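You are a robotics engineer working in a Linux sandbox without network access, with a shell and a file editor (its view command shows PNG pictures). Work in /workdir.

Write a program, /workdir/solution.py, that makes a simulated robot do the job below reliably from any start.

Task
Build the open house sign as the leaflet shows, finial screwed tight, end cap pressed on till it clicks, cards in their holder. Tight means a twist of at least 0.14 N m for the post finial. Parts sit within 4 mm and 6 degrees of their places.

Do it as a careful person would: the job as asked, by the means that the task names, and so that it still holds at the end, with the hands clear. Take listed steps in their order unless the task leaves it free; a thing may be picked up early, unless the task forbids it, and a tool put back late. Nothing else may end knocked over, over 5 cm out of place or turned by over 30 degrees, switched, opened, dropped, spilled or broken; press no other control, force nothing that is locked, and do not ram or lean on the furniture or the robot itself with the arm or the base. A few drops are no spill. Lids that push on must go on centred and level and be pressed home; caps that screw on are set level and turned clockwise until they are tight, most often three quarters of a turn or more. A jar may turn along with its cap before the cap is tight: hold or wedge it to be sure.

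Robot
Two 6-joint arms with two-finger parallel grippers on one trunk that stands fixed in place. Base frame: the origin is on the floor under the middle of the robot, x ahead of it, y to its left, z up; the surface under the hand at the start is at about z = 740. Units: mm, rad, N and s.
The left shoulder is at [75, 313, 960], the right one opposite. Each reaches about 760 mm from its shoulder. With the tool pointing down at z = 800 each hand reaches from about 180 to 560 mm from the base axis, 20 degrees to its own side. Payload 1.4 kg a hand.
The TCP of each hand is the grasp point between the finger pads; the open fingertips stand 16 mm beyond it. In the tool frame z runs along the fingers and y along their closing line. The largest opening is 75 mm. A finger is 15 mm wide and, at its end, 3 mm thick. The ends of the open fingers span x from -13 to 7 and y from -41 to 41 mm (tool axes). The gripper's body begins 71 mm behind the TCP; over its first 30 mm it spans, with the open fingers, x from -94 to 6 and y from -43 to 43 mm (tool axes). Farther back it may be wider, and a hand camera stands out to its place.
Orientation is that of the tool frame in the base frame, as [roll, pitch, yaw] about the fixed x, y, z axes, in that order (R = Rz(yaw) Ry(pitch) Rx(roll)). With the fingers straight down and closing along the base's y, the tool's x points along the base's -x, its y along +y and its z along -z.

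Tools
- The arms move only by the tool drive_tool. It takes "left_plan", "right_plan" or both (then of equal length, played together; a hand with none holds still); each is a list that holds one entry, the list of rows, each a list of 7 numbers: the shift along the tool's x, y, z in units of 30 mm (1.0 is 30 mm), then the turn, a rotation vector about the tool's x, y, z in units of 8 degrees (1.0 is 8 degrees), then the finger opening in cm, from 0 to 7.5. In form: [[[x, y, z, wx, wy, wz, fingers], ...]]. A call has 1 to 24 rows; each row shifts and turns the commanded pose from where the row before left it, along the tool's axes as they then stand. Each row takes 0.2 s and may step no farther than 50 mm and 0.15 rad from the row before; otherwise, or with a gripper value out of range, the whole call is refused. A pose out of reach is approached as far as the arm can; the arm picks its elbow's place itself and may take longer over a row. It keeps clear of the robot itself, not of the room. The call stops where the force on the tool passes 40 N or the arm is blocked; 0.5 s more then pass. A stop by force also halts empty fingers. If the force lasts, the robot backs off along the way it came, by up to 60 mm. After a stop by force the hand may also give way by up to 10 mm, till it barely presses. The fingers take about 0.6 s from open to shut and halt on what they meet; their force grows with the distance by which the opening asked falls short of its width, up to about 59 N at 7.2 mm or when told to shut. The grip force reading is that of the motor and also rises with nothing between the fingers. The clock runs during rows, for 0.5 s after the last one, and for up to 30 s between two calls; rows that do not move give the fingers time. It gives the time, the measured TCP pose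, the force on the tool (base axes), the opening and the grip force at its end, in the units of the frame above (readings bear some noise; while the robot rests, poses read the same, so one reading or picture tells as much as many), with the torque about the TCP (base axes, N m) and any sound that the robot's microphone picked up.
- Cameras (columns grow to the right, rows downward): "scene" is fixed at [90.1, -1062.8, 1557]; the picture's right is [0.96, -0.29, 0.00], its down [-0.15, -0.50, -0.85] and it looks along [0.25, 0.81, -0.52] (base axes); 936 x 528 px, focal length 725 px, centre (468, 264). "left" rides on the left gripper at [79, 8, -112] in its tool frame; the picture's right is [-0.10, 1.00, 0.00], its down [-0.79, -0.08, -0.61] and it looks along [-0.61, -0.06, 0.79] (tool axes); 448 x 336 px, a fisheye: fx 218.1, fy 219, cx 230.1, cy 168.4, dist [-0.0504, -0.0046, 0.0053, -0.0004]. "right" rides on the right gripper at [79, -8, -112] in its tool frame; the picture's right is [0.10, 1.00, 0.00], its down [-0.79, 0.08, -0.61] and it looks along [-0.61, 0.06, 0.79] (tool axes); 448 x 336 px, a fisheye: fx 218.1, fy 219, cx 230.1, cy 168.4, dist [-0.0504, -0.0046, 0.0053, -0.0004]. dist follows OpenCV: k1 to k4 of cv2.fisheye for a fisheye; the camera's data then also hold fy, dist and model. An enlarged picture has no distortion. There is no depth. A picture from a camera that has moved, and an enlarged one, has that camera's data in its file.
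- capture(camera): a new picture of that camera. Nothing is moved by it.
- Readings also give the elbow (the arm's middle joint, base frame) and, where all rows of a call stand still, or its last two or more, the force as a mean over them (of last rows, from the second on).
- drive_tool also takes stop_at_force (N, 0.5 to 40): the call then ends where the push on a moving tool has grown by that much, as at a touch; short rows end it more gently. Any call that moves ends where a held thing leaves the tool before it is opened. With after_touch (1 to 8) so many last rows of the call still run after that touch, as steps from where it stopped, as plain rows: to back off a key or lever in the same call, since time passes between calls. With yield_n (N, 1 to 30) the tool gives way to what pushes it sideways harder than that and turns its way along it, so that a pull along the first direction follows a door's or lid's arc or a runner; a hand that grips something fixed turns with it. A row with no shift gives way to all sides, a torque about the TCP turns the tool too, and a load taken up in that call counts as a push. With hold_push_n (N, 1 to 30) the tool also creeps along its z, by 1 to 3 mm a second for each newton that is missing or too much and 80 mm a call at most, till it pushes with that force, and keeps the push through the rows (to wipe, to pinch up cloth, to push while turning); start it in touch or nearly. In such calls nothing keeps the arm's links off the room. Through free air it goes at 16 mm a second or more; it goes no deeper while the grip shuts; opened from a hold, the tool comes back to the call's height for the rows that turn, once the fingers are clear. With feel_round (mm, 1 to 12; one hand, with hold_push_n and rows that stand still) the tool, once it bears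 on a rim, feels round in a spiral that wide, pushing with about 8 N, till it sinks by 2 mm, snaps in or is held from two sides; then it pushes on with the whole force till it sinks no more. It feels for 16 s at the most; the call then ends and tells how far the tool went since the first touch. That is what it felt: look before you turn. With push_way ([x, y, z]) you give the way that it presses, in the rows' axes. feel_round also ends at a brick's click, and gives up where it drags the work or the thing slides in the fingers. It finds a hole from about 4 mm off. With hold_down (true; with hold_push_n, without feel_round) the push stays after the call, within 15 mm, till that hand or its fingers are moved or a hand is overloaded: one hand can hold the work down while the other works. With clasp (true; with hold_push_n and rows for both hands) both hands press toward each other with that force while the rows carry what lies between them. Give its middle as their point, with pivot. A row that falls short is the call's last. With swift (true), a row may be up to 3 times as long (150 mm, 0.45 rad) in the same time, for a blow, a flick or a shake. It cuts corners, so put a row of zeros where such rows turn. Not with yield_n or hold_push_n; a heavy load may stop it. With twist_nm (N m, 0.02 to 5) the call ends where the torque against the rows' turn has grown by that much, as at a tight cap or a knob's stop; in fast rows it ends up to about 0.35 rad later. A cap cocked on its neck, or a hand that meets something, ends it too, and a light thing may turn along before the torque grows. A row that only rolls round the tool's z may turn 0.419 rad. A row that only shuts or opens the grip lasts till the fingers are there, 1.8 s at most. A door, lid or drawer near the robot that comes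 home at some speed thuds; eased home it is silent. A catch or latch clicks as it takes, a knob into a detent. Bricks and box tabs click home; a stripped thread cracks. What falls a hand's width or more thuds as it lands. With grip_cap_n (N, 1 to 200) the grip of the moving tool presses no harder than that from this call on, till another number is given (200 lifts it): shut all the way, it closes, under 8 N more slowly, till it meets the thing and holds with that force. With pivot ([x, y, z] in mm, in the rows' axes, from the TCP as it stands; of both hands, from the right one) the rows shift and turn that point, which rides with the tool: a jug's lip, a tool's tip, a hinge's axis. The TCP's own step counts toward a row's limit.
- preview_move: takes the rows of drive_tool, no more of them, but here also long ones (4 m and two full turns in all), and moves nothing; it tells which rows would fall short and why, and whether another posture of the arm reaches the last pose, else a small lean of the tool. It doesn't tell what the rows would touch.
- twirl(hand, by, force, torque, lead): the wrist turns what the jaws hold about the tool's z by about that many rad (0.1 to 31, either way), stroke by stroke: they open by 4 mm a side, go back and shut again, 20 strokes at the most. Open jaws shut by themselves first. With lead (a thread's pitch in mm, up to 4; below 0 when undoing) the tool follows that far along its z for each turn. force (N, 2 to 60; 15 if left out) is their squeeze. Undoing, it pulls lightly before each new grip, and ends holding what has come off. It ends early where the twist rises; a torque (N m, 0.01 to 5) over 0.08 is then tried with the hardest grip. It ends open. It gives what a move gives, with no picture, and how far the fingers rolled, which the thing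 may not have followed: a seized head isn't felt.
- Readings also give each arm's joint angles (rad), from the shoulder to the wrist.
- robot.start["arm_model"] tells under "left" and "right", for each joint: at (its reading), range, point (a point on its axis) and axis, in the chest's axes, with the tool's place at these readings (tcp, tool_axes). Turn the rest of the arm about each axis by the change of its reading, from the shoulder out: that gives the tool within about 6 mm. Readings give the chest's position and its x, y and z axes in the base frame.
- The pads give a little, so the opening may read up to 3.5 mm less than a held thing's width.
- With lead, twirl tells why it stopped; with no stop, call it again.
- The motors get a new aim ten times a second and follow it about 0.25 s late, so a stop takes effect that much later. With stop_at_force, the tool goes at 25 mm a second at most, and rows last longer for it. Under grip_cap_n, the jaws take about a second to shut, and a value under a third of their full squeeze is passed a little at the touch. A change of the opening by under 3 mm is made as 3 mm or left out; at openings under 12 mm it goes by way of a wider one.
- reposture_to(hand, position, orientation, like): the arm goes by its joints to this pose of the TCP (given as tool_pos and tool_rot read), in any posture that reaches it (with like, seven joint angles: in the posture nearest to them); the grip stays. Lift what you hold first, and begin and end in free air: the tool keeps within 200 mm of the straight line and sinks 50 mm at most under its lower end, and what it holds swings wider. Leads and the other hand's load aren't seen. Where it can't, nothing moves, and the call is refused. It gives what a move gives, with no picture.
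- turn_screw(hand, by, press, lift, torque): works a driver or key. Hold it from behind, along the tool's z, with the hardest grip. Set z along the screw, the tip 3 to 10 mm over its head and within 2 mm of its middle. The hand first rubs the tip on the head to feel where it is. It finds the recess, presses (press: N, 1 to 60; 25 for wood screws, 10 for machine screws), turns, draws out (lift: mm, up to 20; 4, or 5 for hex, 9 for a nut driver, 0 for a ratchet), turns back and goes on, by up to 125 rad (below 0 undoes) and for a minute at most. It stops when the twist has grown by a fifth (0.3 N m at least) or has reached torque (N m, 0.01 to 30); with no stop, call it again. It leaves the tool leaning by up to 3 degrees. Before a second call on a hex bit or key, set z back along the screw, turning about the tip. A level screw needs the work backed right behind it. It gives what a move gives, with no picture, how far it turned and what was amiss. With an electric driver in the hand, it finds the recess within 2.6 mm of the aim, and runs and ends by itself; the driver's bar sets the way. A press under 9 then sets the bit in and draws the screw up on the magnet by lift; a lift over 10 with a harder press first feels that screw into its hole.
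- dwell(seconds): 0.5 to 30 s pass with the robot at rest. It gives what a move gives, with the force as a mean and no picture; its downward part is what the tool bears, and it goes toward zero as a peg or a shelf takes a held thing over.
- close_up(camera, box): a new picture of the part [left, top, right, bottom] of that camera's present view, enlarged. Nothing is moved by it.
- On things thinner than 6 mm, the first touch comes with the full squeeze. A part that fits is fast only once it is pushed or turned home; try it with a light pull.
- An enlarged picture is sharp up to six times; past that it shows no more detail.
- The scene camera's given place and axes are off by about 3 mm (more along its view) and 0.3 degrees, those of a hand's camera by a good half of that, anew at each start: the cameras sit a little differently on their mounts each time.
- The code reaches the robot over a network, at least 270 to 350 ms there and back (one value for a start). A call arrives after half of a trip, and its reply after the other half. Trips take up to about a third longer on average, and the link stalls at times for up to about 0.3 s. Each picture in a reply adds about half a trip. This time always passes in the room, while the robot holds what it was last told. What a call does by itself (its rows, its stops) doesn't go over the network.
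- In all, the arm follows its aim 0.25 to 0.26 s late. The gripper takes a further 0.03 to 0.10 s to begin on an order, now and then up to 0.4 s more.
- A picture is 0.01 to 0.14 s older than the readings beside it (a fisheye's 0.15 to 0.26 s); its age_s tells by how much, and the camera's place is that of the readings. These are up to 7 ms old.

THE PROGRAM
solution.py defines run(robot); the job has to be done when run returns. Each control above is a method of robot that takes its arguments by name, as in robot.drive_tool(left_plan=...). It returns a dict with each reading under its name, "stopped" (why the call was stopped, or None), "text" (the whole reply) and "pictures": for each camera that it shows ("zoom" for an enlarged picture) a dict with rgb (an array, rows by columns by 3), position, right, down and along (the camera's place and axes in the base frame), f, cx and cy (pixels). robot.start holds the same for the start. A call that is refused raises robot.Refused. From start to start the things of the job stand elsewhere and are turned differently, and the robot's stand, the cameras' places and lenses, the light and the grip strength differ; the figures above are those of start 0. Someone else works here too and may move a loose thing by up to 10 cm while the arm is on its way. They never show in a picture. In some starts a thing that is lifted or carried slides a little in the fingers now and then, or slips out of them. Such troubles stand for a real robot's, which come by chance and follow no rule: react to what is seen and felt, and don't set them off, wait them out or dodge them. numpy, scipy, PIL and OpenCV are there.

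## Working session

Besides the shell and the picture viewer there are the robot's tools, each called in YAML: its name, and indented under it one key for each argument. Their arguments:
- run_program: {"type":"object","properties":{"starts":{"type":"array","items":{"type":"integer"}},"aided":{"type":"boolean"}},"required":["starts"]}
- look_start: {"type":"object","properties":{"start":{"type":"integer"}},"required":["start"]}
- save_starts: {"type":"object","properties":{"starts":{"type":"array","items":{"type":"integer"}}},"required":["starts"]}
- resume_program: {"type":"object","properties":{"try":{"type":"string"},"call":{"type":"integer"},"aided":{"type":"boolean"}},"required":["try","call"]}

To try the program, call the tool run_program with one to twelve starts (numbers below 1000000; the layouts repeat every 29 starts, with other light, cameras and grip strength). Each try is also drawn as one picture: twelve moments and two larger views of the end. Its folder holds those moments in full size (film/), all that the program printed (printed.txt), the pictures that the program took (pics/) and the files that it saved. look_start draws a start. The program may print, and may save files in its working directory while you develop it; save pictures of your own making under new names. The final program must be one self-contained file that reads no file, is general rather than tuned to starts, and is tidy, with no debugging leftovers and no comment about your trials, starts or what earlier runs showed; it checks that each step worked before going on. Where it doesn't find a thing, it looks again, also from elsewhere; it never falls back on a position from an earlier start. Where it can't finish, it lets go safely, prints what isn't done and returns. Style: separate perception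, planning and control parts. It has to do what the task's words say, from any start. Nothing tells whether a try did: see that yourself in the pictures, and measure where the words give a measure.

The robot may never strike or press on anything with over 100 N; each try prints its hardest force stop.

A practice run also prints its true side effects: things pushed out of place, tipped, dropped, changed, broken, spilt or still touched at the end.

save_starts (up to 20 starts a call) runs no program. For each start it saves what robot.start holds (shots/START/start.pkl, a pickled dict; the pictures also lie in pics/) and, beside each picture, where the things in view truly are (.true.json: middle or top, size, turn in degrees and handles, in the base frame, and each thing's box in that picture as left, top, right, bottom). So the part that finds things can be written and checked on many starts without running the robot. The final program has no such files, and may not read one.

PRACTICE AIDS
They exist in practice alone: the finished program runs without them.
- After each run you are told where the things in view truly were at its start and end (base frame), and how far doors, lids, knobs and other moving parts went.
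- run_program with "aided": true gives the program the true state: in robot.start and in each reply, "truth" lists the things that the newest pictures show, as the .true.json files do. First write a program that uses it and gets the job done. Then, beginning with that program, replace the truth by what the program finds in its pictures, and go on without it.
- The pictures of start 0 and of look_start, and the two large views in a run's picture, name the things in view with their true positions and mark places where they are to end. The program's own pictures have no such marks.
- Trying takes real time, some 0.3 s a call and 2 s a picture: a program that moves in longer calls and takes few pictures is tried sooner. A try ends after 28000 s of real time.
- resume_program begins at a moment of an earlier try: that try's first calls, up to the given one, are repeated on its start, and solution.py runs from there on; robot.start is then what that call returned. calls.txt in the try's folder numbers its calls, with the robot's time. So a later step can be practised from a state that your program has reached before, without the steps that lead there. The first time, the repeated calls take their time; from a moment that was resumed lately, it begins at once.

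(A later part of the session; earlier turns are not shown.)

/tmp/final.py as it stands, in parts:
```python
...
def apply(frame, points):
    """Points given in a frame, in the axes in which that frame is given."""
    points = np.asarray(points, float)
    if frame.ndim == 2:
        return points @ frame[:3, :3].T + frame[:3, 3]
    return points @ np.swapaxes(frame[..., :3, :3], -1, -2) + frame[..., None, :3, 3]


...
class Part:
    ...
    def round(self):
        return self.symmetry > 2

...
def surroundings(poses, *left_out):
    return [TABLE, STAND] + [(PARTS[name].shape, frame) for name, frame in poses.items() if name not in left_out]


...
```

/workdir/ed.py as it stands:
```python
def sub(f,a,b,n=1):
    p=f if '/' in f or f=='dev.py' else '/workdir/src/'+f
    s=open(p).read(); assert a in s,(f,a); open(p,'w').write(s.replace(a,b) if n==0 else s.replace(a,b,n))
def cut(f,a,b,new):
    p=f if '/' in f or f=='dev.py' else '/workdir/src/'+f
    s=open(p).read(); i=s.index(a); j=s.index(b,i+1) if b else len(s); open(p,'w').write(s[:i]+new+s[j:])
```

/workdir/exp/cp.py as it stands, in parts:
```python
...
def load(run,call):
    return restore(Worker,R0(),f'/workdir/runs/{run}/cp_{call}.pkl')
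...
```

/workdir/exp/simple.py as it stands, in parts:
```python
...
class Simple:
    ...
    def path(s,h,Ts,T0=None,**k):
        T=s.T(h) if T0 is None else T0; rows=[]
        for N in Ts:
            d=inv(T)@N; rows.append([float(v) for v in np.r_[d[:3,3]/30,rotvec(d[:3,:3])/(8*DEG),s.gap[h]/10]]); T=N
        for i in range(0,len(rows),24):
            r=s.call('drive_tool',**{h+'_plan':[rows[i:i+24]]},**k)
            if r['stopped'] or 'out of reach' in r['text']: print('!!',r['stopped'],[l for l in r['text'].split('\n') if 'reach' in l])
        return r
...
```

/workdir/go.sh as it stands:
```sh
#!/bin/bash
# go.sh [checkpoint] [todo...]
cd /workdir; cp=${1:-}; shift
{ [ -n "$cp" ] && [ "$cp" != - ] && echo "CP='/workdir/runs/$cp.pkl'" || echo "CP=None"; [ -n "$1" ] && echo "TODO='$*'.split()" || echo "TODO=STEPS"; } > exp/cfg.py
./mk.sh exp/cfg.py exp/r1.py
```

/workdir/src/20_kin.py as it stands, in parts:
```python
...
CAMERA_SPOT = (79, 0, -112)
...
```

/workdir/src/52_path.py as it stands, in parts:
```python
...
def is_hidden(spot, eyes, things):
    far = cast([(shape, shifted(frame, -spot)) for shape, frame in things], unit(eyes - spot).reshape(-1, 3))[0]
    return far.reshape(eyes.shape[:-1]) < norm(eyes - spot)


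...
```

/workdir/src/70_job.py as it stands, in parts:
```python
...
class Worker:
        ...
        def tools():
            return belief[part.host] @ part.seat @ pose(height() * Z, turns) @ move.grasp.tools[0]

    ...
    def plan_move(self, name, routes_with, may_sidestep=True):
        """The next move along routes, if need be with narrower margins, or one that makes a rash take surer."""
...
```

View /workdir/v/a.png

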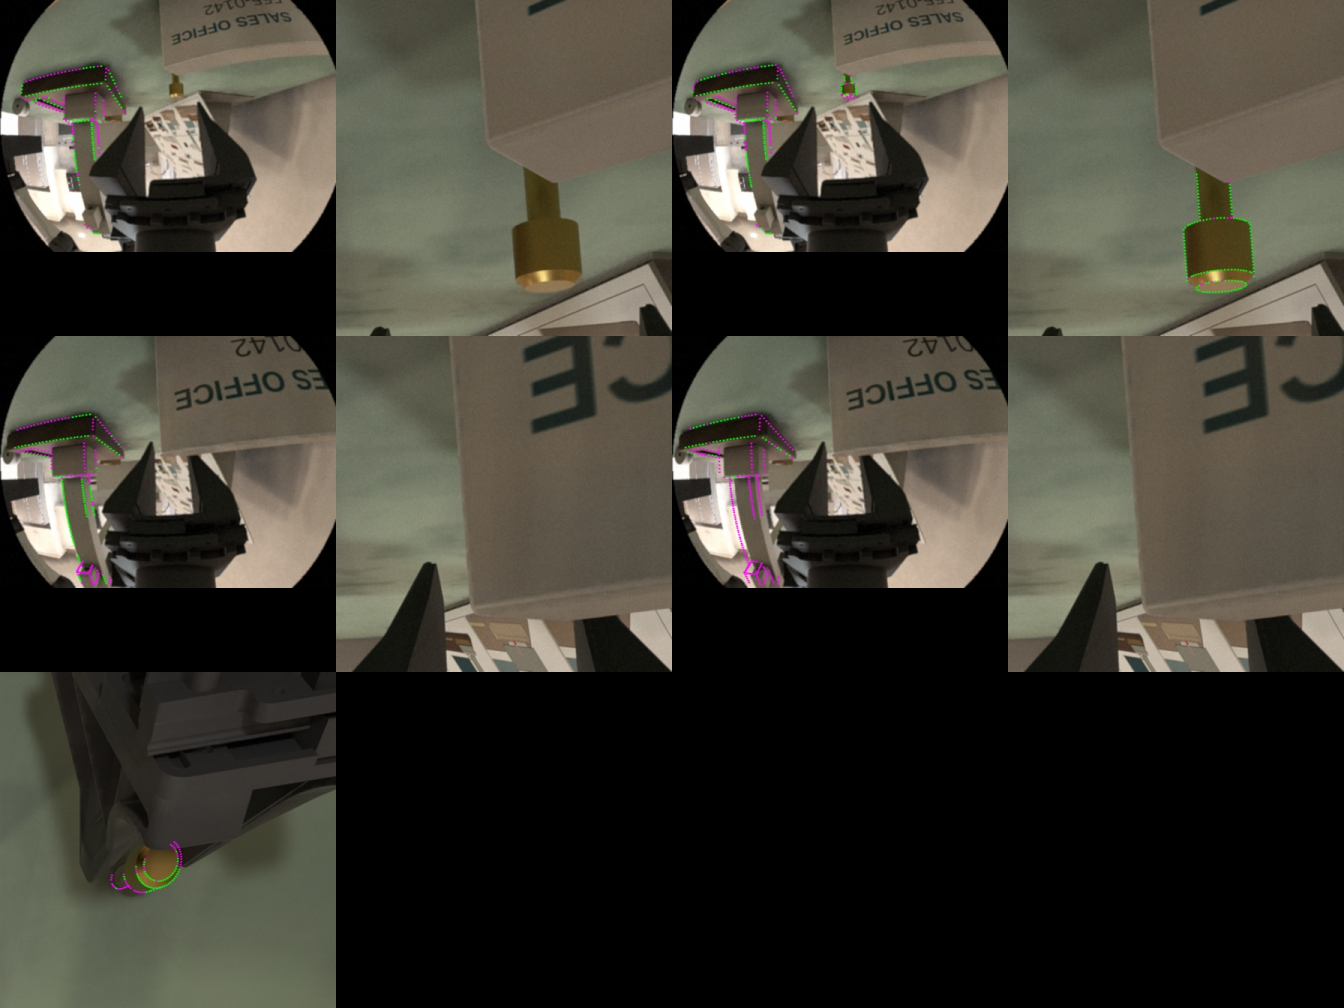

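```bash
cd /workdir && sed -n 1,400p src/55_grasp.py; cat src/50_space.py; cat exp/t9.py
```

```text
# ======================================================================================
# Planning: grasps, and the way of a part from where it lies to its seat
# ======================================================================================

APPROACH = 40.0   # the hand comes up to a grasp, and leaves it, along its fingers from this far
LIFT = 25.0       # a part is lifted off, and set down from, this high
STANDOFF = 15.0   # a part is lined up this far before its first touch
RUN_UP = 8.0      # and a shoving fingertip this far
OPEN_TO_TAKE, OPEN_TO_LEAVE = 14.0, 9.0
RASH = 24.0       # a take of higher risk may well leave the part worse off


@dataclass
class Grasps:
    """Tool poses in a part's frame, each with the part's width between the fingers and a cost."""

    tools: np.ndarray
    widths: np.ndarray
    costs: np.ndarray

    def __getitem__(self, which):
        which = np.atleast_1d(which)
        return Grasps(self.tools[which], self.widths[which], self.costs[which])

    def __len__(self):
        return len(self.tools)

    def repeated(self, turns):
        return Grasps((turns[:, None] @ self.tools).reshape(-1, 4, 4), np.tile(self.widths, len(turns)),
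                      np.tile(self.costs, len(turns)))

    def choice(self, more_costs, count):
        """Indices of up to so many cheap and unlike grasps."""
        costs, chosen = self.costs + more_costs, []
        while len(chosen) < count and np.isfinite(costs).any():
            chosen.append(costs.argmin())
            unlike = (self.tools - self.tools[chosen[-1]]) / (0.4, 0.4, 0.4, 25)
            costs = costs + 2 * np.exp(-(unlike ** 2).sum((1, 2)))
            costs[chosen[-1]] = np.inf
        return np.array(chosen, int)


@dataclass
class Move:
    """What is to be done next for a part: 'take', 'shove', 'sidestep', 'place', 'hand over' or 'set down'."""

    kind: str
    cost: float
    part: np.ndarray = None  # the part's pose; of a sidestep, the base's
    side: str = None         # the hand that takes it
    grasp: Grasps = None
    gap: float = None
    risk: float = np.inf     # of a take: its own share of the cost
    tool: np.ndarray = None  # of a shove: the tool's pose at the first touch, and its step from there
    step: np.ndarray = None
    held: str = None         # of a hold on the sign: the part that is held


@functools.cache
def grasps_of(name):
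    part, rows = PARTS[name], []
    space = Space([(part.shape, pose())])
    for middle, line, width, cost in part.pinches:
        across = np.cross(line, Y if line[0] else X)
        for side, depth in itertools.product((1, -1), (0, 5, 9)):
            along = rot(np.arange(0, 360, 10)[:, None] * DEG * line) @ across
            axes = np.stack(np.broadcast_arrays(np.cross(side * line, along), side * line, along), -1)
            tools = pose(middle - depth * along, axes)
            rows += [(tool, width, cost + (depth / 8) ** 2 + 3 * np.exp(-clear))
                     for tool, clear in zip(tools, space.of_hand(tools, width + OPEN_TO_TAKE)) if clear > 0]
    return Grasps(*map(np.array, zip(*rows)))


def reach_cost(room):
    return np.where(room > 0, 6 * np.exp(-np.abs(room) / 0.1), np.inf)


def sweep_costs(arm, space, widths, stations, slack=0.0):
    """The costs of passing stations, each (array of tool poses, opening beyond the width); inf if barred."""
    shape = stations[0][0].shape[:-2]
    widths = np.broadcast_to(widths, shape).ravel()
    alive, room, clear, last = np.arange(len(widths)), np.inf, AMPLE, None
    for tools, extra in stations:
        tools = tools.reshape(-1, 4, 4)[alive]
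        q, room_here = arm.solve(tools)
        room = np.minimum(room, room_here) * (1 if last is None else np.abs(q - last).max(1) < 1.2)
        clear = np.where(room > 0, clear, -1.0)
        for width in np.unique(widths[alive]):
            which = (clear > 0) & (widths[alive] == width)
            clear[which] = np.minimum(clear[which], space.of_hand(tools[which], min(width + extra, WIDEST)) + slack)
        clear[clear > 0] = np.minimum(clear[clear > 0], space.of_limbs(arm.frames(q[clear > 0])) + slack)
        alive, room, last, clear = (values[clear > 0] for values in (alive, room, q, clear))
    costs = np.full(len(widths), np.inf)
    swaying = np.min([space.of_hand(tools.reshape(-1, 4, 4)[alive], 20, 0.17) for tools, _ in stations[::3]], 0)
    costs[alive] = reach_cost(room) + 4 * np.exp(-clear / 2) + 0.25 * np.maximum(-swaying, 0)
    if arm.shunned:
        q = arm.solve(stations[0][0].reshape(-1, 4, 4)[alive])[0]
        costs[alive] += 3 * np.exp(-(norm(q[:, None] - arm.shunned) / 0.45) ** 2).sum(1) ** 2
    return costs.reshape(shape)


def strain_costs(arm, tools, way):
    """Grows with the levers at which a push along a way acts on the soft wrist joints."""
    frames = arm.frames(arm.solve(tools)[0])
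    levers = [dot(np.cross((tools - frames[j])[..., :3, 3], way), frames[j][..., :3, arm.AXES[j]]) for j in (3, 4, 5)]
    return norm(np.stack(levers, -1)) / 20


def wedge_costs(arm, tools, point, way):
    """Grows with the sideways force that the arm's bending makes of a drag at a point; it may jam a sliding part."""
    force = np.linalg.inv(arm.compliance(arm.solve(tools)[0], point) + 0.15 * np.eye(3)) @ way
    return 6 * (norm(np.cross(force, way)) / (force @ way)) ** 2


def plan_hold(name, arms, scenes, more_costs, slack=0.0):
    """The grasp of a part on the sign that suits all scenes (poses of things); more_costs rates grasps for an arm."""
    grasps = grasps_of(name).repeated(PARTS[name].turns[:None if PARTS[name].round else 1])
    moves = [Move("take", np.inf, held=name)]
    for side, arm in arms.items():
        costs = more_costs(arm, grasps)
        for poses in scenes:
            stations = [(poses[name] @ grasps.tools @ pose(-step * Z), OPEN_TO_TAKE) for step in (0, APPROACH / 2, APPROACH)]
            costs = costs + sweep_costs(arm, Space(surroundings(poses, name)), grasps.widths, stations, slack)
        k = costs.argmin()
        moves.append(Move("take", costs[k], scenes[0][name], side, grasps[k], grasps.widths[k] + OPEN_TO_TAKE, held=name))
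    return cheapest(moves)


def plan_brace(arms, poses, point, way):
    """The grasp of the post that best takes up a push."""
    def strain(arm, grasps):
        tools = poses["post"] @ grasps.tools
        return strain_costs(arm, tools, way) + norm(np.cross(tools[:, :3, 3] - point, way)) / 12

    moves = {slack: plan_hold("post", arms, [poses], strain, slack) for slack in (0, 2, 4)}
    return moves[min(moves, key=lambda slack: moves[slack].cost + 3 * slack)]


def plan_regrasp(name, arms, poses):
    """The grasp by which a part that is near its seat is best brought home."""
    def strain(arm, grasps):
        return grasps.costs + (name == "cap") * strain_costs(arm, poses[name] @ grasps.tools, way)

    host = poses[PARTS[name].host]
    way = host[:3, :3] @ PARTS[name].way
    home = shifted(poses[name], way * (way @ (host @ PARTS[name].seat - poses[name])[:3, 3]))
    return plan_hold(name, arms, [poses, {**poses, name: home}], strain, slack=1.5)


def plan_stroke(name, arms, poses):
    """A grasp from which a hand can turn an upright round part far clockwise, and that angle; a level hand rocks it least."""
    grasps, step, best = grasps_of(name), 10 * DEG, (Move("take", np.inf), 0.0)
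    grasps = grasps[grasps.costs < 1.5]
    parts = poses[name] @ pose(axes=axis_turns(2, -step * np.arange(36)))
    tools = parts[:, None] @ grasps.tools
    for side, arm in arms.items():
        stations = [(tools @ pose(-back * Z), OPEN_TO_TAKE) for back in (0, APPROACH)]
        costs, q = sweep_costs(arm, Space(surroundings(poses, name)), grasps.widths, stations), arm.solve(tools)[0]
        costs[np.abs(q - np.roll(q, 1, 0)).max(-1) > 0.4] = np.inf
        for count in range(1, 16):
            costs = np.maximum(costs, np.roll(costs, -1, 0))
            total = costs + 2 * grasps.costs + 3 * grasps.tools[:, 2, 2] ** 2 + 40 / count
            at, k = np.unravel_index(total.argmin(), total.shape)
            if total[at, k] < best[0].cost:
                best = Move("take", total[at, k], parts[at], side, grasps[k], grasps.widths[k] + OPEN_TO_TAKE), count * step
    return best


class Routes:
    """The ways by which the hands can bring one part to its seat, among things at given poses."""

    CHANGE_COST = 6.0
    TRIED = 40

    def __init__(self, name, arms, poses, crowd=(), slack=0.0):
        """The part is not set down among the crowd; slack is taken off the usual margins."""
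        self.name, self.part, self.arms, self.poses, self.slack = name, PARTS[name], arms, poses, slack
        self.space = Space(surroundings(poses, name))
        self.neighbours = Space([thing for thing in (*surroundings(poses, name), *crowd) if thing is not TABLE])
        self.onward = functools.cache(self.onward)
        self.depots = functools.cache(self.depots)

    def among(self, poses):
        """The like routes, with things at other poses."""
        return Routes(self.name, self.arms, poses, slack=self.slack)

    def inland(self, spots):
        """How far spots are from the table's open edges."""
        x, y, _ = apply(inv(self.poses["bench"]), spots).T
        return np.minimum(TABLE_FRONT + y, TABLE_END - np.abs(x))

    def taking(self, side, grasps, parts, slack=0.0):
        """The costs (poses by grasps) of taking the part from, or setting it down at, given poses."""
        tools = parts[..., None, :, :] @ grasps.tools
        stations = [(tools, OPEN_TO_TAKE), (tools @ pose(-APPROACH * Z), OPEN_TO_TAKE), (shifted(tools, LIFT * Z), 0)]
        return sweep_costs(self.arms[side], self.space, grasps.widths, stations, self.slack + slack)

    def shuts_freely(self, tool, grasp, extra):
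        """Whether fingers that are open by an extra width meet nothing as they shut, nor the part as it turns between them."""
        gaps = np.minimum(grasp.widths[0] + np.arange(0, extra, 15), WIDEST)
        return (self.neighbours.clearance(tool @ inv(grasp.tools), part_skin(self.name))[0] > -2
                and all(self.space.of_hand(tool[None], gap)[0] > -self.slack - 1 for gap in gaps))

    def takes(self, side, skewed):
        """For each grasp, the best move that takes the part from where it is.

        In a skewed grasp the fingers come askew, and the part turns into line as they shut. Only at a
        thin wall may they lean far.
        """
        grasps, at = grasps_of(self.name), self.poses[self.name]
        middle = apply(at, self.part.shape.middle)
        outward = np.cross(unit((middle - self.arms[side].origin) * (1, 1, 0)), Z)
        in_rack = apply(at, self.part.shape.vertices)[:, 2].min() > TABLE_TOP + 2.5
        skews = [(0, 0)]
        if skewed and (in_rack or self.part.round):
            skews += [(0, 4)] if in_rack else [(0, 8), (0, 16)]
        elif skewed:
            skews = [*itertools.product((0, -15, 15, -30, 30, -42, 42), (0, 8))]
            skews += [(0, lean) for lean in range(20, 46, 3)] * (self.name == "holder")
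        moves, whole = [Move("take", np.inf)] * len(grasps), Space(surroundings(self.poses))
        for yaw, lean in skews:
            parts = turned(turned(at, yaw * DEG * Z, middle), lean * DEG * outward, middle) @ self.part.turns
            tools = parts[:, None] @ grasps.tools
            pivot = (0, 0, lean / 4 if lean < 20 else 12, 1)
            tools[..., :3, 3] += (((at @ self.part.turns)[:, None] @ grasps.tools - tools) @ pivot)[..., :3]
            extra = OPEN_TO_TAKE + abs(yaw) + (lean if lean < 20 else 6)
            stations = [(tools, extra), (tools @ pose(-APPROACH * Z), extra), (shifted(tools, LIFT * Z), extra)]
            space = whole if yaw or lean >= 20 else self.space
            costs = sweep_costs(self.arms[side], space, grasps.widths, stations, self.slack) + abs(yaw) / 6 + lean / 3
            costs[:, np.where(grasps.widths > 6, lean >= 20, yaw != 0 or lean == 8)] = np.inf
            for turn, k in np.argwhere(np.isfinite(costs)) if yaw else ():
                if costs[turn, k] < moves[k].cost and not self.shuts_freely(tools[turn, k], grasps[k], extra):
                    costs[turn, k] = np.inf
            for k, turn in enumerate(costs.argmin(0)):
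                if costs[turn, k] < moves[k].cost:
                    moves[k] = Move("take", costs[turn, k], tools[turn, k] @ inv(grasps.tools[k]), side, grasps[k],
                                    min(grasps.widths[k] + extra, WIDEST))
        return moves

    def places(self, side, grasps, slack=0.0):
        host = self.poses[self.part.host]
        back = -host[:3, :3] @ self.part.way
        seats = host @ self.part.seat @ self.part.turns
        tools = shifted(seats, self.part.spare * back)[:, None] @ grasps.tools
        way_in = np.linspace(self.part.travel + STANDOFF - self.part.spare, 0, 2 + int(self.part.travel / 40))
        stations = [(shifted(tools, step * back), 0) for step in way_in]
        stations += [(tools @ pose(-step * Z), OPEN_TO_LEAVE) for step in (0, APPROACH / 3, APPROACH)]
        costs = sweep_costs(self.arms[side], self.space, grasps.widths, stations, self.slack + slack)
        nose, eyes = apply(seats[0], self.part.noses[0]), (tools @ (*CAMERA_SPOT, 1))[..., :3]
        if back[2] > 0.9:  # the hand's own camera should look down into the mouth
            costs += 8 * np.maximum(0.35 - unit(eyes - nose)[..., 2], 0)
            costs += 6 * is_hidden(nose + (self.part.travel + 8) * back, eyes, surroundings(self.poses, self.name))
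        if self.name == "cap":
            costs += strain_costs(self.arms[side], tools, back)
        if self.name == "panel":
            costs += wedge_costs(self.arms[side], tools, nose, back)
        return [Move("place", costs[turn, k], seats[turn]) for k, turn in enumerate(costs.argmin(0))]

    def hand_overs(self, side, grasps, changes):
        other = OTHER[side]
        takers = self.onward(other, changes)
        takers = takers[takers.choice(0, self.TRIED)]
        random = np.random.default_rng(0)
        parts = pose(random.uniform((330, -90, 900), (440, 90, 1080), (900, 3)),
                     Rotation.random(900, random).as_matrix()) @ pose(-self.part.shape.middle)
        parts = parts[self.space.clearance(parts, part_skin(self.name)) >= AMPLE]
        risks = 8 * np.exp(-self.inland(apply(parts, [self.part.shape.middle])[:, 0]) / 45)

        def meeting_costs(hand, held):
            tools = parts[:, None] @ held.tools
            stations = [(tools @ pose(-step * Z), 2 * OPEN_TO_TAKE) for step in (0, APPROACH)]
            return sweep_costs(self.arms[hand], self.space, held.widths, stations, -15)

        giving, taking, moves = meeting_costs(side, grasps), meeting_costs(other, takers) + takers.costs, []
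        for k, tool in enumerate(grasps.tools):
            giver = Space(hand_bodies(tool, grasps.widths[k]) + hand_bodies(tool, grasps.widths[k] + OPEN_TO_TAKE)[:2])
            clear = np.full(len(takers), AMPLE)
            for width, extra in itertools.product(np.unique(takers.widths), (0, OPEN_TO_TAKE)):
                which = takers.widths == width
                clear[which] = np.minimum(clear[which], giver.of_hand(takers.tools[which], min(width + extra, WIDEST)))
            costs = (giving[:, k] + risks)[:, None] + taking + np.where(clear > 2, 6 * np.exp(-np.abs(clear) / 5), np.inf)
            moves.append(self.first_free_meeting(side, grasps[k], takers, parts, costs, len(grasps) == 1))
        return moves

    def first_free_meeting(self, side, grasp, takers, parts, costs, at_hand):
        """The cheapest of the meetings (poses by takers) at which the two arms keep clear of each other.

        If the meeting is at hand, the taker's whole way to it is looked for.
        """
        giver, taker = self.arms[side], self.arms[OTHER[side]]
        for at in np.argsort(costs.min(1, initial=np.inf))[:16 if at_hand else 6]:
            if not np.isfinite(costs[at]).any():
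                break
            k = costs[at].argmin()
            bodies = giver.bodies(giver.solve(parts[at] @ grasp.tools[0])[0], grasp.widths[0])
            q = taker.solve(parts[at] @ takers.tools[k] @ pose(np.outer((0, -APPROACH), Z)))[0]
            if min(*Space(bodies).of_limbs(taker.frames(q)), *Space(bodies[:len(LIMBS)]).of_arm(taker, q, WIDEST)) > 12:
                things = bodies + surroundings({**self.poses, self.name: parts[at]})
                if not at_hand or find_path(taker, Space(things), WIDEST, None, PARKED[OTHER[side]], q[1], SEARCHES[1:3]):
                    return Move("hand over", costs[at, k] + self.CHANGE_COST, parts[at], OTHER[side], takers[k],
                                min(takers.widths[k] + OPEN_TO_TAKE, WIDEST))
        return Move("hand over", np.inf)

    def free_poses(self, lying):
        """Slides and turns of a pose to the roomiest spots of the table, and the room there."""
        spots = np.array([(x, y, 0) for x in range(260, 570, 25) for y in range(-400, 401, 25)])
        spots = spots[self.inland(spots) > 85]
        parts = pose(spots[:, None], rot(np.arange(0, 360, 20)[:, None] * DEG * Z)) @ lying
        clear = self.neighbours.clearance(parts.reshape(-1, 4, 4), part_skin(self.name), 20.0).reshape(parts.shape[:2])
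        merit, chosen = np.median(clear, 1) - 0.06 * norm(spots - (340, 0, 0)), []
        for _ in range(6):
            chosen.append(merit.argmax())
            merit[norm(spots - spots[chosen[-1]]) < 70] = -np.inf
        return parts[chosen][clear[chosen] > 0], clear[chosen][clear[chosen] > 0]

    def forms(self, grasps, rest):
        """Those equal forms of grasps that keep the hand off the table at a resting part, and the grasp of each."""
        forms = grasps.repeated(self.part.turns[:1 if abs(rest[2, 2]) > 0.99 else None])
        free = np.flatnonzero(Space([TABLE]).of_hand(resting(self.name, rest) @ forms.tools, 40) > -self.slack - 2)
        return forms[free], free % len(grasps)

    def depots(self, way, changes):
        """Free poses on the table in one of the part's rests, each with the cost of getting from there to the seat."""
        rest = self.part.rests[way]
        parts, clear = self.free_poses(resting(self.name, rest))
        costs = np.full(len(parts), np.inf)
        for side in SIDES:
            takers = self.forms(self.onward(side, changes), rest)[0]
            takers = takers[Space([TABLE]).of_hand(resting(self.name, rest) @ takers.tools, 40) > 0.5]
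            takers = takers[takers.choice(0, self.TRIED)]
            costs = np.minimum(costs, (self.taking(side, takers, parts) + takers.costs).min(1, initial=np.inf))
        costs += self.part.steady[way] + 2 - 2 * clear / AMPLE
        return parts[np.isfinite(costs)], costs[np.isfinite(costs)]

    def set_downs_at(self, side, grasps, rest, parts, onward, slack):
        (forms, owners), moves = self.forms(grasps, rest), [Move("set down", np.inf)] * len(grasps)
        costs = self.taking(side, forms, parts, slack).T + onward + self.CHANGE_COST
        for tool, k, row in zip(forms.tools, owners, costs):
            if row.min(initial=np.inf) < moves[k].cost:
                moves[k] = Move("set down", row.min(), parts[row.argmin()] @ tool @ inv(grasps.tools[k]))
        return moves

    def set_downs(self, side, grasps, changes, slack=0.0):
        options = [self.set_downs_at(side, grasps, self.part.rests[way], *self.depots(way, changes), slack)
                   for way in range(len(self.part.steady))]
        return [cheapest(moves) for moves in zip(*options)]

    def any_set_down(self, side, grasp):
        """A move that lays the part anywhere on the table, if need be with the fingers straight down."""
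        for rest in (*self.part.rests[not self.part.steady:], INVERTED @ grasp.tools[0, :3, :3].T):
            move = self.set_downs_at(side, grasp, rest, self.free_poses(resting(self.name, rest))[0], 0, 2.0)[0]
            if np.isfinite(move.cost):
                break
        return move

    def from_hand(self, side, grasps, changes, slack=0.0):
        """For each grasp, the best next move, with at most so many changes of grasp to come."""
        options = [self.places(side, grasps, slack)]
        if changes and len(grasps) and not self.part.round:
            options.append(self.hand_overs(side, grasps, changes - 1))
        if changes and len(grasps) and self.part.steady:
            options.append(self.set_downs(side, grasps, changes - 1, slack))
        return [cheapest(moves) for moves in zip(*options)]

    def onward(self, side, changes):
        """The grasps from which a hand gets the part to its seat, with their whole costs."""
        grasps = grasps_of(self.name)
        if changes:
            grasps = grasps[grasps.choice(0, 2 * self.TRIED)]
        costs = grasps.costs + [move.cost for move in self.from_hand(side, grasps, changes)]
        return Grasps(grasps.tools, grasps.widths, costs)[np.isfinite(costs)]

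    def best_take(self, sequel, skewed, count=None):
        """The best move that takes the part up; sequel gives the moves that would follow grasps."""
        grasps, moves = grasps_of(self.name), [Move("take", np.inf)]
        for side in SIDES:
            takes = self.takes(side, skewed)
            costs = np.array([move.cost for move in takes])
            chosen, risks = grasps.choice(costs, count) if count else np.flatnonzero(np.isfinite(costs)), costs + grasps.costs
            if len(chosen):
                moves += [replace(takes[k], cost=risks[k] + then.cost, risk=risks[k])
                          for k, then in zip(chosen, sequel(side, grasps[chosen]))]
        return cheapest(moves)

    def pushed(self, spot, step):
        """Where the part comes to lie when a fingertip shoves one spot of it by a step."""
        at, gyration = self.poses[self.name], 0.62 * self.part.shape.radius
        for k in range(10):
            middle = apply(at, self.part.shape.middle)
            lever = np.cross(Z, spot + k * step / 10 - middle) / gyration
            slide = np.linalg.solve(np.eye(3) + np.outer(lever, lever), step / 10)
            at = shifted(turned(at, lever @ slide / gyration * Z, middle), slide)
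        return at

    def shoves(self):
        """Moves by which shut fingers may shove the lying part along, low down on its sides; each with the routes after it."""
        at, whole = self.poses[self.name], Space(surroundings(self.poses))
        points = apply(at, self.part.shape.vertices)
        ahead = unit(min(at[:3, :3].T, key=lambda axis: abs(axis[2])) * (1, 1, 0))
        for quarter, share, length in itertools.product(range(4), (0.12, 0.5, 0.88), (20, 40)):
# ======================================================================================
# Planning: free space
# ======================================================================================

AMPLE = 25.0  # clearances are not measured beyond this


def make_hand_skin():
    """Points on the hand, how each moves with the opening, and how far each is from the fingertips."""
    def from_tip(points):
        return norm(points - FINGERTIP * Z)

    skins = [(shape.skin(lambda p: min(3 + 0.17 * from_tip(p), 13 if p[2] > -72 else 40)), side)
             for side, shape in [*FINGERS.items(), (0, PALM), (0, CAMERA_BOOM)]]
    points = np.vstack([skin for skin, _ in skins])
    return points, np.vstack([np.tile(side * Y / 2, (len(skin), 1)) for skin, side in skins]), from_tip(points)


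HAND_SKIN, HAND_SLIDE, HAND_LEVERS = make_hand_skin()
LIMB_SKINS = {link: shape.skin(lambda p: 55) for link, shape in LIMBS.items()}
LIMB_SKINS[1] = LIMB_SKINS[1][LIMB_SKINS[1][:, 2] > 150]
SLENDER_SKINS = {part.shape: part.shape.skin(lambda p: 16) for part in PARTS.values() if part.host}


@functools.cache
def part_skin(name):
    return PARTS[name].shape.skin(lambda p: 12)


class Space:
    """Things to keep clear of, as (shape, pose). Clearances are given for whole stacks of poses."""

    def __init__(self, things):
        self.things = [(shape, inv(frame).astype(np.float32)) for shape, frame in things]
        self.slender = [(shape, frame) for shape, frame in things if shape in SLENDER_SKINS]

    def clearance(self, frames, skin, margins=0.0):
        least, margins = np.full(len(frames), AMPLE), np.broadcast_to(margins, len(skin))
        middle = (skin.min(0) + skin.max(0)) / 2
        radius = (norm(skin - middle) + margins).max()
        frames, skin = frames.astype(np.float32), skin.astype(np.float32)
        for shape, back in self.things:
            local = back @ frames
            outside = np.abs(apply(local, [middle])[:, 0] - shape.middle) - (shape.high - shape.middle)
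            near = np.flatnonzero((norm(np.maximum(outside, 0)) < radius + least) & (least > -AMPLE))
            if len(near):
                points = local[near, :3, :3] @ skin.T + local[near, :3, 3:]
                outside = np.maximum(points - shape.high[:, None], shape.low[:, None] - points).max(1)
                which, point = np.nonzero(outside - margins < least[near, None])
                if len(which):
                    np.minimum.at(least, near[which], shape.distance(points[which, :, point]) - margins[point])
        return least

    def of_bulk(self, frames, shape, margin):
        """The clearance of a bulky body from those things that might pass between the points of its skin."""
        body, backs = Space([(shape, pose())]), inv(frames)
        return [body.clearance(backs @ frame, SLENDER_SKINS[thing], margin) for thing, frame in self.slender]

    def of_hand(self, tools, gap, sway=0.04):
        """The clearance of a hand that may be turned by an angle about its fingertips."""
        return np.min([self.clearance(tools, HAND_SKIN + gap * HAND_SLIDE, sway * HAND_LEVERS),
                       *self.of_bulk(tools, PALM, 100 * sway), *self.of_bulk(tools, CAMERA_BOOM, 140 * sway)], 0)

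    def of_limbs(self, frames):
        return np.min([*(self.clearance(frames[link], skin, 8.0) for link, skin in LIMB_SKINS.items()),
                       *self.of_bulk(frames[2], LIMBS[2], 8.0), *self.of_bulk(frames[3], LIMBS[3], 8.0)], 0)

    def of_arm(self, arm, q, gap, load=None):
        """The clearance of a whole arm, also from itself; a load is (part, pose in the tool's frame)."""
        frames = arm.frames(q)
        found, outermost = [self.of_limbs(frames), self.of_hand(frames[-1], gap)], HAND_SKIN[HAND_SKIN[:, 0] > 60]
        if load:
            carried = apply(load[1], part_skin(load[0]))
            found, outermost = found + [self.clearance(frames[-1], carried)], np.vstack([outermost, carried])
        found += [Space([(LIMBS[k], pose())]).clearance(inv(frames[k]) @ frames[-1], outermost) for k in (1, 2)]
        return np.min(found, 0)


import sys,time; sys.path.insert(0,'/workdir/exp')
from cp import *
from map import draw
os.chdir('/tmp'); w=load(sys.argv[1],int(sys.argv[2])); B=w.belief; poses=B.poses(); name=sys.argv[3]
draw(poses); print(poses[name], apply(poses[name],PARTS[name].shape.middle), w.built)
r=Routes(name,B.arms,poses,slack=2.0); t=time.time()
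print('risk',r.least_risk())
bare=Routes(name,B.arms,{k:v for k,v in poses.items() if k in(name,'bench')},slack=2.0); print('bare',bare.least_risk())
for m,then in r.shoves(): print('shove',m.side,m.step,round(m.cost,1),apply(m.part,PARTS[name].shape.middle),then.least_risk())
for m,then in r.sidesteps(w.built): print('side',(m.part-poses['base'])[:2,3],round(m.cost,1),then.least_risk())
print(time.time()-t)
```

```bash
cd /workdir && python3 - <<'E'
from ed import sub
sub('src/55_grasp.py','''            for turn, k in np.argwhere(np.isfinite(costs)) if yaw else ():
''','''            if self.part.round and (free := np.isfinite(costs)).any():  # a neighbour may hide all of so small a part
                eyes = (tools[free] @ (*CAMERA_SPOT, 1))[:, :3]
                costs[free] += 7 * is_hidden(apply(at, self.part.pinches[0][0]), eyes, surroundings(self.poses, self.name))
            for turn, k in np.argwhere(np.isfinite(costs)) if yaw else ():
''')
E
./go.sh - ; ls runs/058_start257/cp_1* runs/057_start228/cp_1*; cat > exp/t20.py <<'E'
import sys,time; sys.path.insert(0,'/workdir/exp')
from cp import *
os.chdir('/tmp'); w=load(sys.argv[1],int(sys.argv[2])); name=sys.argv[3]; t=time.time()
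m=w.plan_move(name,functools.partial(w.routes,name))
print(m.kind,m.side,m.cost,m.risk,time.time()-t)
if m.kind=='take': print((m.part@m.grasp.tools[0]).round(2), w.belief[name][:3,3], w.belief['cards'][:3,3])
E
sed -n 400,563p src/55_grasp.py
```

```text
runs/057_start228/cp_1019.pkl
runs/057_start228/cp_1083.pkl
runs/057_start228/cp_1089.pkl
runs/057_start228/cp_1144.pkl
runs/057_start228/cp_1150.pkl
runs/057_start228/cp_1175.pkl
runs/057_start228/cp_1180.pkl
runs/057_start228/cp_1258.pkl
runs/057_start228/cp_1312.pkl
runs/057_start228/cp_1326.pkl
runs/057_start228/cp_1331.pkl
runs/057_start228/cp_1365.pkl
runs/057_start228/cp_1371.pkl
runs/057_start228/cp_1433.pkl
runs/057_start228/cp_1437.pkl
runs/057_start228/cp_145.pkl
runs/057_start228/cp_1472.pkl
runs/057_start228/cp_160.pkl
runs/057_start228/cp_162.pkl
runs/057_start228/cp_1732.pkl
runs/057_start228/cp_1747.pkl
runs/057_start228/cp_1753.pkl
runs/057_start228/cp_1784.pkl
runs/057_start228/cp_1799.pkl
runs/057_start228/cp_1821.pkl
runs/057_start228/cp_1825.pkl
runs/057_start228/cp_1858.pkl
runs/057_start228/cp_1876.pkl
runs/057_start228/cp_198.pkl
runs/058_start257/cp_1006.pkl
runs/058_start257/cp_1010.pkl
runs/058_start257/cp_1045.pkl
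runs/058_start257/cp_1056.pkl
runs/058_start257/cp_111.pkl
runs/058_start257/cp_128.pkl
runs/058_start257/cp_1293.pkl
runs/058_start257/cp_130.pkl
runs/058_start257/cp_1308.pkl
runs/058_start257/cp_1313.pkl
runs/058_start257/cp_1340.pkl
runs/058_start257/cp_1357.pkl
runs/058_start257/cp_1372.pkl
runs/058_start257/cp_1389.pkl
runs/058_start257/cp_1390.pkl
runs/058_start257/cp_1437.pkl
runs/058_start257/cp_1451.pkl
runs/058_start257/cp_166.pkl
runs/058_start257/cp_180.pkl
        at, whole = self.poses[self.name], Space(surroundings(self.poses))
        points = apply(at, self.part.shape.vertices)
        ahead = unit(min(at[:3, :3].T, key=lambda axis: abs(axis[2])) * (1, 1, 0))
        for quarter, share, length in itertools.product(range(4), (0.12, 0.5, 0.88), (20, 40)):
            way = rot(quarter * np.pi / 2 * Z) @ ahead
            axes = np.c_[way, np.cross(way, Z), -Z]
            low, high = (points @ axes).min(0), (points @ axes).max(0)
            spot = axes @ (low[0], low[1] + share * (high[1] - low[1]), high[2] - min(6, (high[2] - low[2]) / 2))
            pushed = self.pushed(spot, length * way)
            if self.neighbours.clearance(pushed[None], part_skin(self.name))[0] < 2:
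                continue
            leans = np.array([axes @ rot(yaw * DEG * Z) @ rot(lean * DEG * Y) @ rot(roll * DEG * Z) for yaw in range(-150, 181, 30)
                              for lean in (0, 20, 35, 50) for roll in (0, 90, -90)])
            tips = corners((-5, -3, FINGERTIP), (6, 3, FINGERTIP)) @ np.swapaxes(leans, 1, 2) @ axes
            tools = pose(spot - np.c_[tips[..., 0].max(1), tips[..., 1].mean(1), tips[..., 2].max(1)] @ axes.T, leans)
            starts = shifted(tools, -RUN_UP * way)
            for side, arm in self.arms.items():
                costs = (sweep_costs(arm, whole, 0, [(starts, 0), (shifted(starts, APPROACH * Z), 0)])
                         + sweep_costs(arm, self.space, 0, [(starts, 0), (shifted(tools, length * way), 0)]))
                if np.isfinite(costs).any():
                    move = Move("shove", 3 + costs.min() / 3, pushed, side, tool=tools[costs.argmin()], step=length * way)
                    yield move, self.among({**self.poses, self.name: pushed})

    def sidesteps(self, riding):
        """Moves that slide the base aside for a while, with the parts that ride on it; each with the routes after it.

        Loose parts that lie in the base's way are to be put aside first.
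        """
        poses = self.poses
        sunk = shifted(poses[self.name], -8 * Z)[None]
        if not riding or Space([(PARTS["base"].shape, poses["base"])]).clearance(sunk, part_skin(self.name))[0] < -3:
            return
        for step in (*50 * circle(12), *90 * circle(16), *120 * circle(24)):
            goal = shifted(poses["base"], step)
            met = in_way_of_base(poses, goal, riding)
            left = {name: at for name, at in poses.items() if name not in met}
            if (self.inland(goal[:3, 3]) > 160 and all(PARTS[name].host and PARTS[name].steady and name != self.name for name in met)
                    and np.isfinite(plan_slide(self.arms, left, goal, riding).cost)):
                short_of_goal = shifted(goal, -6 * unit(step))
                yield Move("sidestep", 2 + norm(step) / 40 + len(met), goal), self.among(slid(left, short_of_goal, riding))

    def least_risk(self):
        """The risk of the surest take, whatever is to follow."""
        return min(move.cost + cost for side in SIDES for move, cost in zip(self.takes(side, True), grasps_of(self.name).costs))

    def eased(self, take, riding):
        """A take, or rather a move that leads to a surer one; failing both, a shove that brings a far part nearer."""
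        def stretch(side, at):
            return norm((apply(at, self.part.shape.middle) - self.arms[side].origin)[:2])

        shoves = list(self.shoves())
        options = [(move.cost + then.least_risk(), move, then) for move, then in (*shoves, *self.sidesteps(riding))]
        for hope, move, then in sorted(options, key=lambda option: option[0])[:6]:
            if hope < take.risk and move.cost + then.first_move().risk < take.risk:
                return move
        for move, _ in shoves:
            far, before = stretch(move.side, move.part), stretch(move.side, self.poses[self.name])
            if 480 < far < before - 10:
                take = cheapest([take, replace(move, cost=1000 + move.cost + far - before)])
        return take

    def first_move(self):
        best = Move("take", np.inf)
        for changes, skewed, enough in ((0, False, 7), (0, True, 10), (1, False, 15), (1, True, 22), (2, True, 0)):
            take = self.best_take(functools.partial(self.from_hand, changes=changes), skewed, changes and self.TRIED)
            best = cheapest([best, take])
            if best.cost < enough:
                break
        return best

    def next_move(self, side, grasp):
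        best = Move("place", np.inf)
        for changes in range(3):
            best = cheapest([best, *self.from_hand(side, grasp, changes, slack=2.0)])
            if best.cost < 8 + 14 * changes:
                break
        return best


def cheapest(moves):
    return min(moves, key=lambda move: move.cost)


# ======================================================================================
# Planning: looking ahead to later steps
# ======================================================================================

STEPS = ("post", "arm", "peg", "panel", "cap", "rider", "finial", "holder", "cards")


class Staging(Routes):
    """The ways to bring a part to a spot from which later routes lead on."""

    def __init__(self, later, poses):
        super().__init__(later.name, later.arms, poses, slack=later.slack)
        self.later, self.depots = later, later.depots

    def among(self, poses):
        return Staging(self.later, poses)

    def from_hand(self, side, grasps, changes, slack=0.0):
        return self.set_downs(side, grasps, changes // 2, slack)

    def first_move(self):
        return self.best_take(functools.partial(self.from_hand, changes=0), True, self.TRIED)


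def slid(poses, goal, riding):
    """Where things will be once the base has been slid to a goal with the parts that ride on it."""
    return {**poses, **{name: goal @ inv(poses["base"]) @ poses[name] for name in ("base", *riding)}}


def foreseen(poses, base, name):
    """Where things will be when a part's turn comes, with the base at a given pose."""
    poses = {**poses, "base": base}
    for earlier in STEPS[:STEPS.index(name)]:
        poses[earlier] = poses[PARTS[earlier].host] @ PARTS[earlier].seat
    return poses


def in_way_of_base(poses, goal, riding=STEPS[:2]):
    """The things that the base would meet on its way to a goal, once some parts ride on it."""
    track = np.array([between(poses["base"], goal, share) for share in (0, 0.5, 1)])
    gaps = {name: Space([(PARTS[name].shape, at)]).clearance(track, part_skin("base")) for name, at in poses.items()}
    return {name for name, gap in gaps.items() if gap.min() < min(10, gap[0] - 1)} - {"base", *riding}


def seat_costs(arms, poses, base):
    """The costs of reaching those seats that are hard to reach, with the base at a given pose."""
    fixtures = {name: at for name, at in poses.items() if not PARTS[name].host}
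    routes = (Routes(name, arms, foreseen(fixtures, base, name)) for name in ("peg", "panel", "rider", "holder", "cards"))
    return np.array([min(each.onward(side, 0).costs.min(initial=40) for side in SIDES) for each in routes])


def is_handy(arms, poses):
    return seat_costs(arms, poses, poses["base"]).max() < 9.5


def plan_base(arms, poses):
    """A pose of the base, close to where it is, at which the hands reach all the later seats."""
    def option(pull, yaw):
        for aside in (0, -12, 12):
            goal = nudged(poses["base"], np.r_[-pull, aside, 0, 0, 0, yaw * DEG])
            met = in_way_of_base(poses, goal)
            if all(PARTS[name].host and name not in RACK_SLOTS for name in met):
                return goal, seat_costs(arms, poses, goal).sum() + 5 * len(met) + pull / 20 + abs(yaw) / 6
        return None, 200

    if is_handy(arms, poses):
        return poses["base"]
    goals, costs = zip(*(option(pull, yaw) for pull in (0, 21, 42) for yaw in range(-18, 22, 3)))
    costs = ndimage.convolve1d(np.reshape(costs, (3, -1)), (0.2, 0.6, 0.2), mode="nearest")
    return goals[costs.argmin()] if costs.min() < min(seat_costs(arms, poses, poses["base"]).sum(), 120) else poses["base"]


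def plan_slide(arms, poses, goal, riding):
    """The grasp by which the base is best slid to a goal.

    It is a low one. Pushed toward the edge near its post the sign tips easily, unless the fingers shut along the push.
    """
    def tipping(arm, grasps):
        tools = poses[name] @ grasps.tools
        pushing = max(way @ poses["base"][:3, 1], 0) * (1 - np.abs(tools[:, :3, 1] @ poses["base"][:3, 1]))
        return grasps.costs if name == "base" else grasps.tools[:, 2, 3] / 10 * (1 + 1.5 * pushing)
```

```bash
cd /workdir && (python3 exp/t20.py 058_start257 166 peg & python3 exp/t20.py 057_start228 198 peg; wait)
```

```text
take left 14.431164718622822 12.970762705119952 8.766390085220337
[[ -0.17   0.97   0.2  598.89]
 [  0.62   0.26  -0.74 -47.02]
 [ -0.77   0.    -0.64 779.79]
 [  0.     0.     0.     1.  ]] [601.24 -55.59 740.  ] [608.59  73.99 740.  ]
take left 16.619585655770692 15.186971860566931 11.042918920516968
[[ -0.16   0.97   0.2  602.51]
 [  0.62   0.26  -0.74 -46.14]
 [ -0.77   0.    -0.64 779.78]
 [  0.     0.     0.     1.  ]] [604.89 -54.77 740.01] [610.98  75.13 739.93]
```

```bash
cd /workdir && for d in runs/0[45]*_*; do [ -f $d/trace.txt ] && awk -v d=${d##*/} '/MOVE/{mv=$4" "$5" "$6" "$7; blind=0; st=0} /steer -6/{st=1} st&&/fit#[0-9]+ (peg|cap|finial) n[0-9] /{blind=1} / gap /{if(blind&&mv~/take/) print d, mv, $4,$5; blind=0; st=0}' $d/trace.txt; done
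```

```text
049_start40 peg take left 22.37 14.7 16.0
049_start43 peg take left 22.92 14.7 16.0
049_start51 peg take left 20.19 14.3 16.0
049_start54 peg take left 9.9 14.7 16.0
050_start72 peg take left 22.88 14.6 16.0
052_start80 peg take left 19.19 14.6 16.0
053_start40 peg take left 22.01 14.7 16.0
053_start80 peg take left 19.22 14.5 16.0
054_start51 peg take left 19.64 14.4 16.0
056_start217 peg take left 22.72 14.4 16.0
057_start225 peg take left 19.47 14.4 16.0
057_start228 peg take left 7.43 0.0 16.0
058_start243 peg take left 23.17 14.4 16.0
058_start257 peg take left 9.62 0.0 16.0
```

```bash
cd /workdir && cp old/src_058/55_grasp.py src/55_grasp.py && diff -rq src old/src_058; rm -rf runs/058_*/pics runs/058_*/film runs/058_*/f*.jpg; ./go.sh - && cp -r src old/src_059 && for n in 276 286 280 289 293 282 283 279 270 274 272 288; do echo -n "$n:$((n%29)) "; done
```

```text
Files src/20_kin.py and old/src_058/20_kin.py differ
Files src/52_path.py and old/src_058/52_path.py differ
Files src/70_job.py and old/src_058/70_job.py differ
276:15 286:25 280:19 289:28 293:3 282:21 283:22 279:18 270:9 274:13 272:11 288:27 
```

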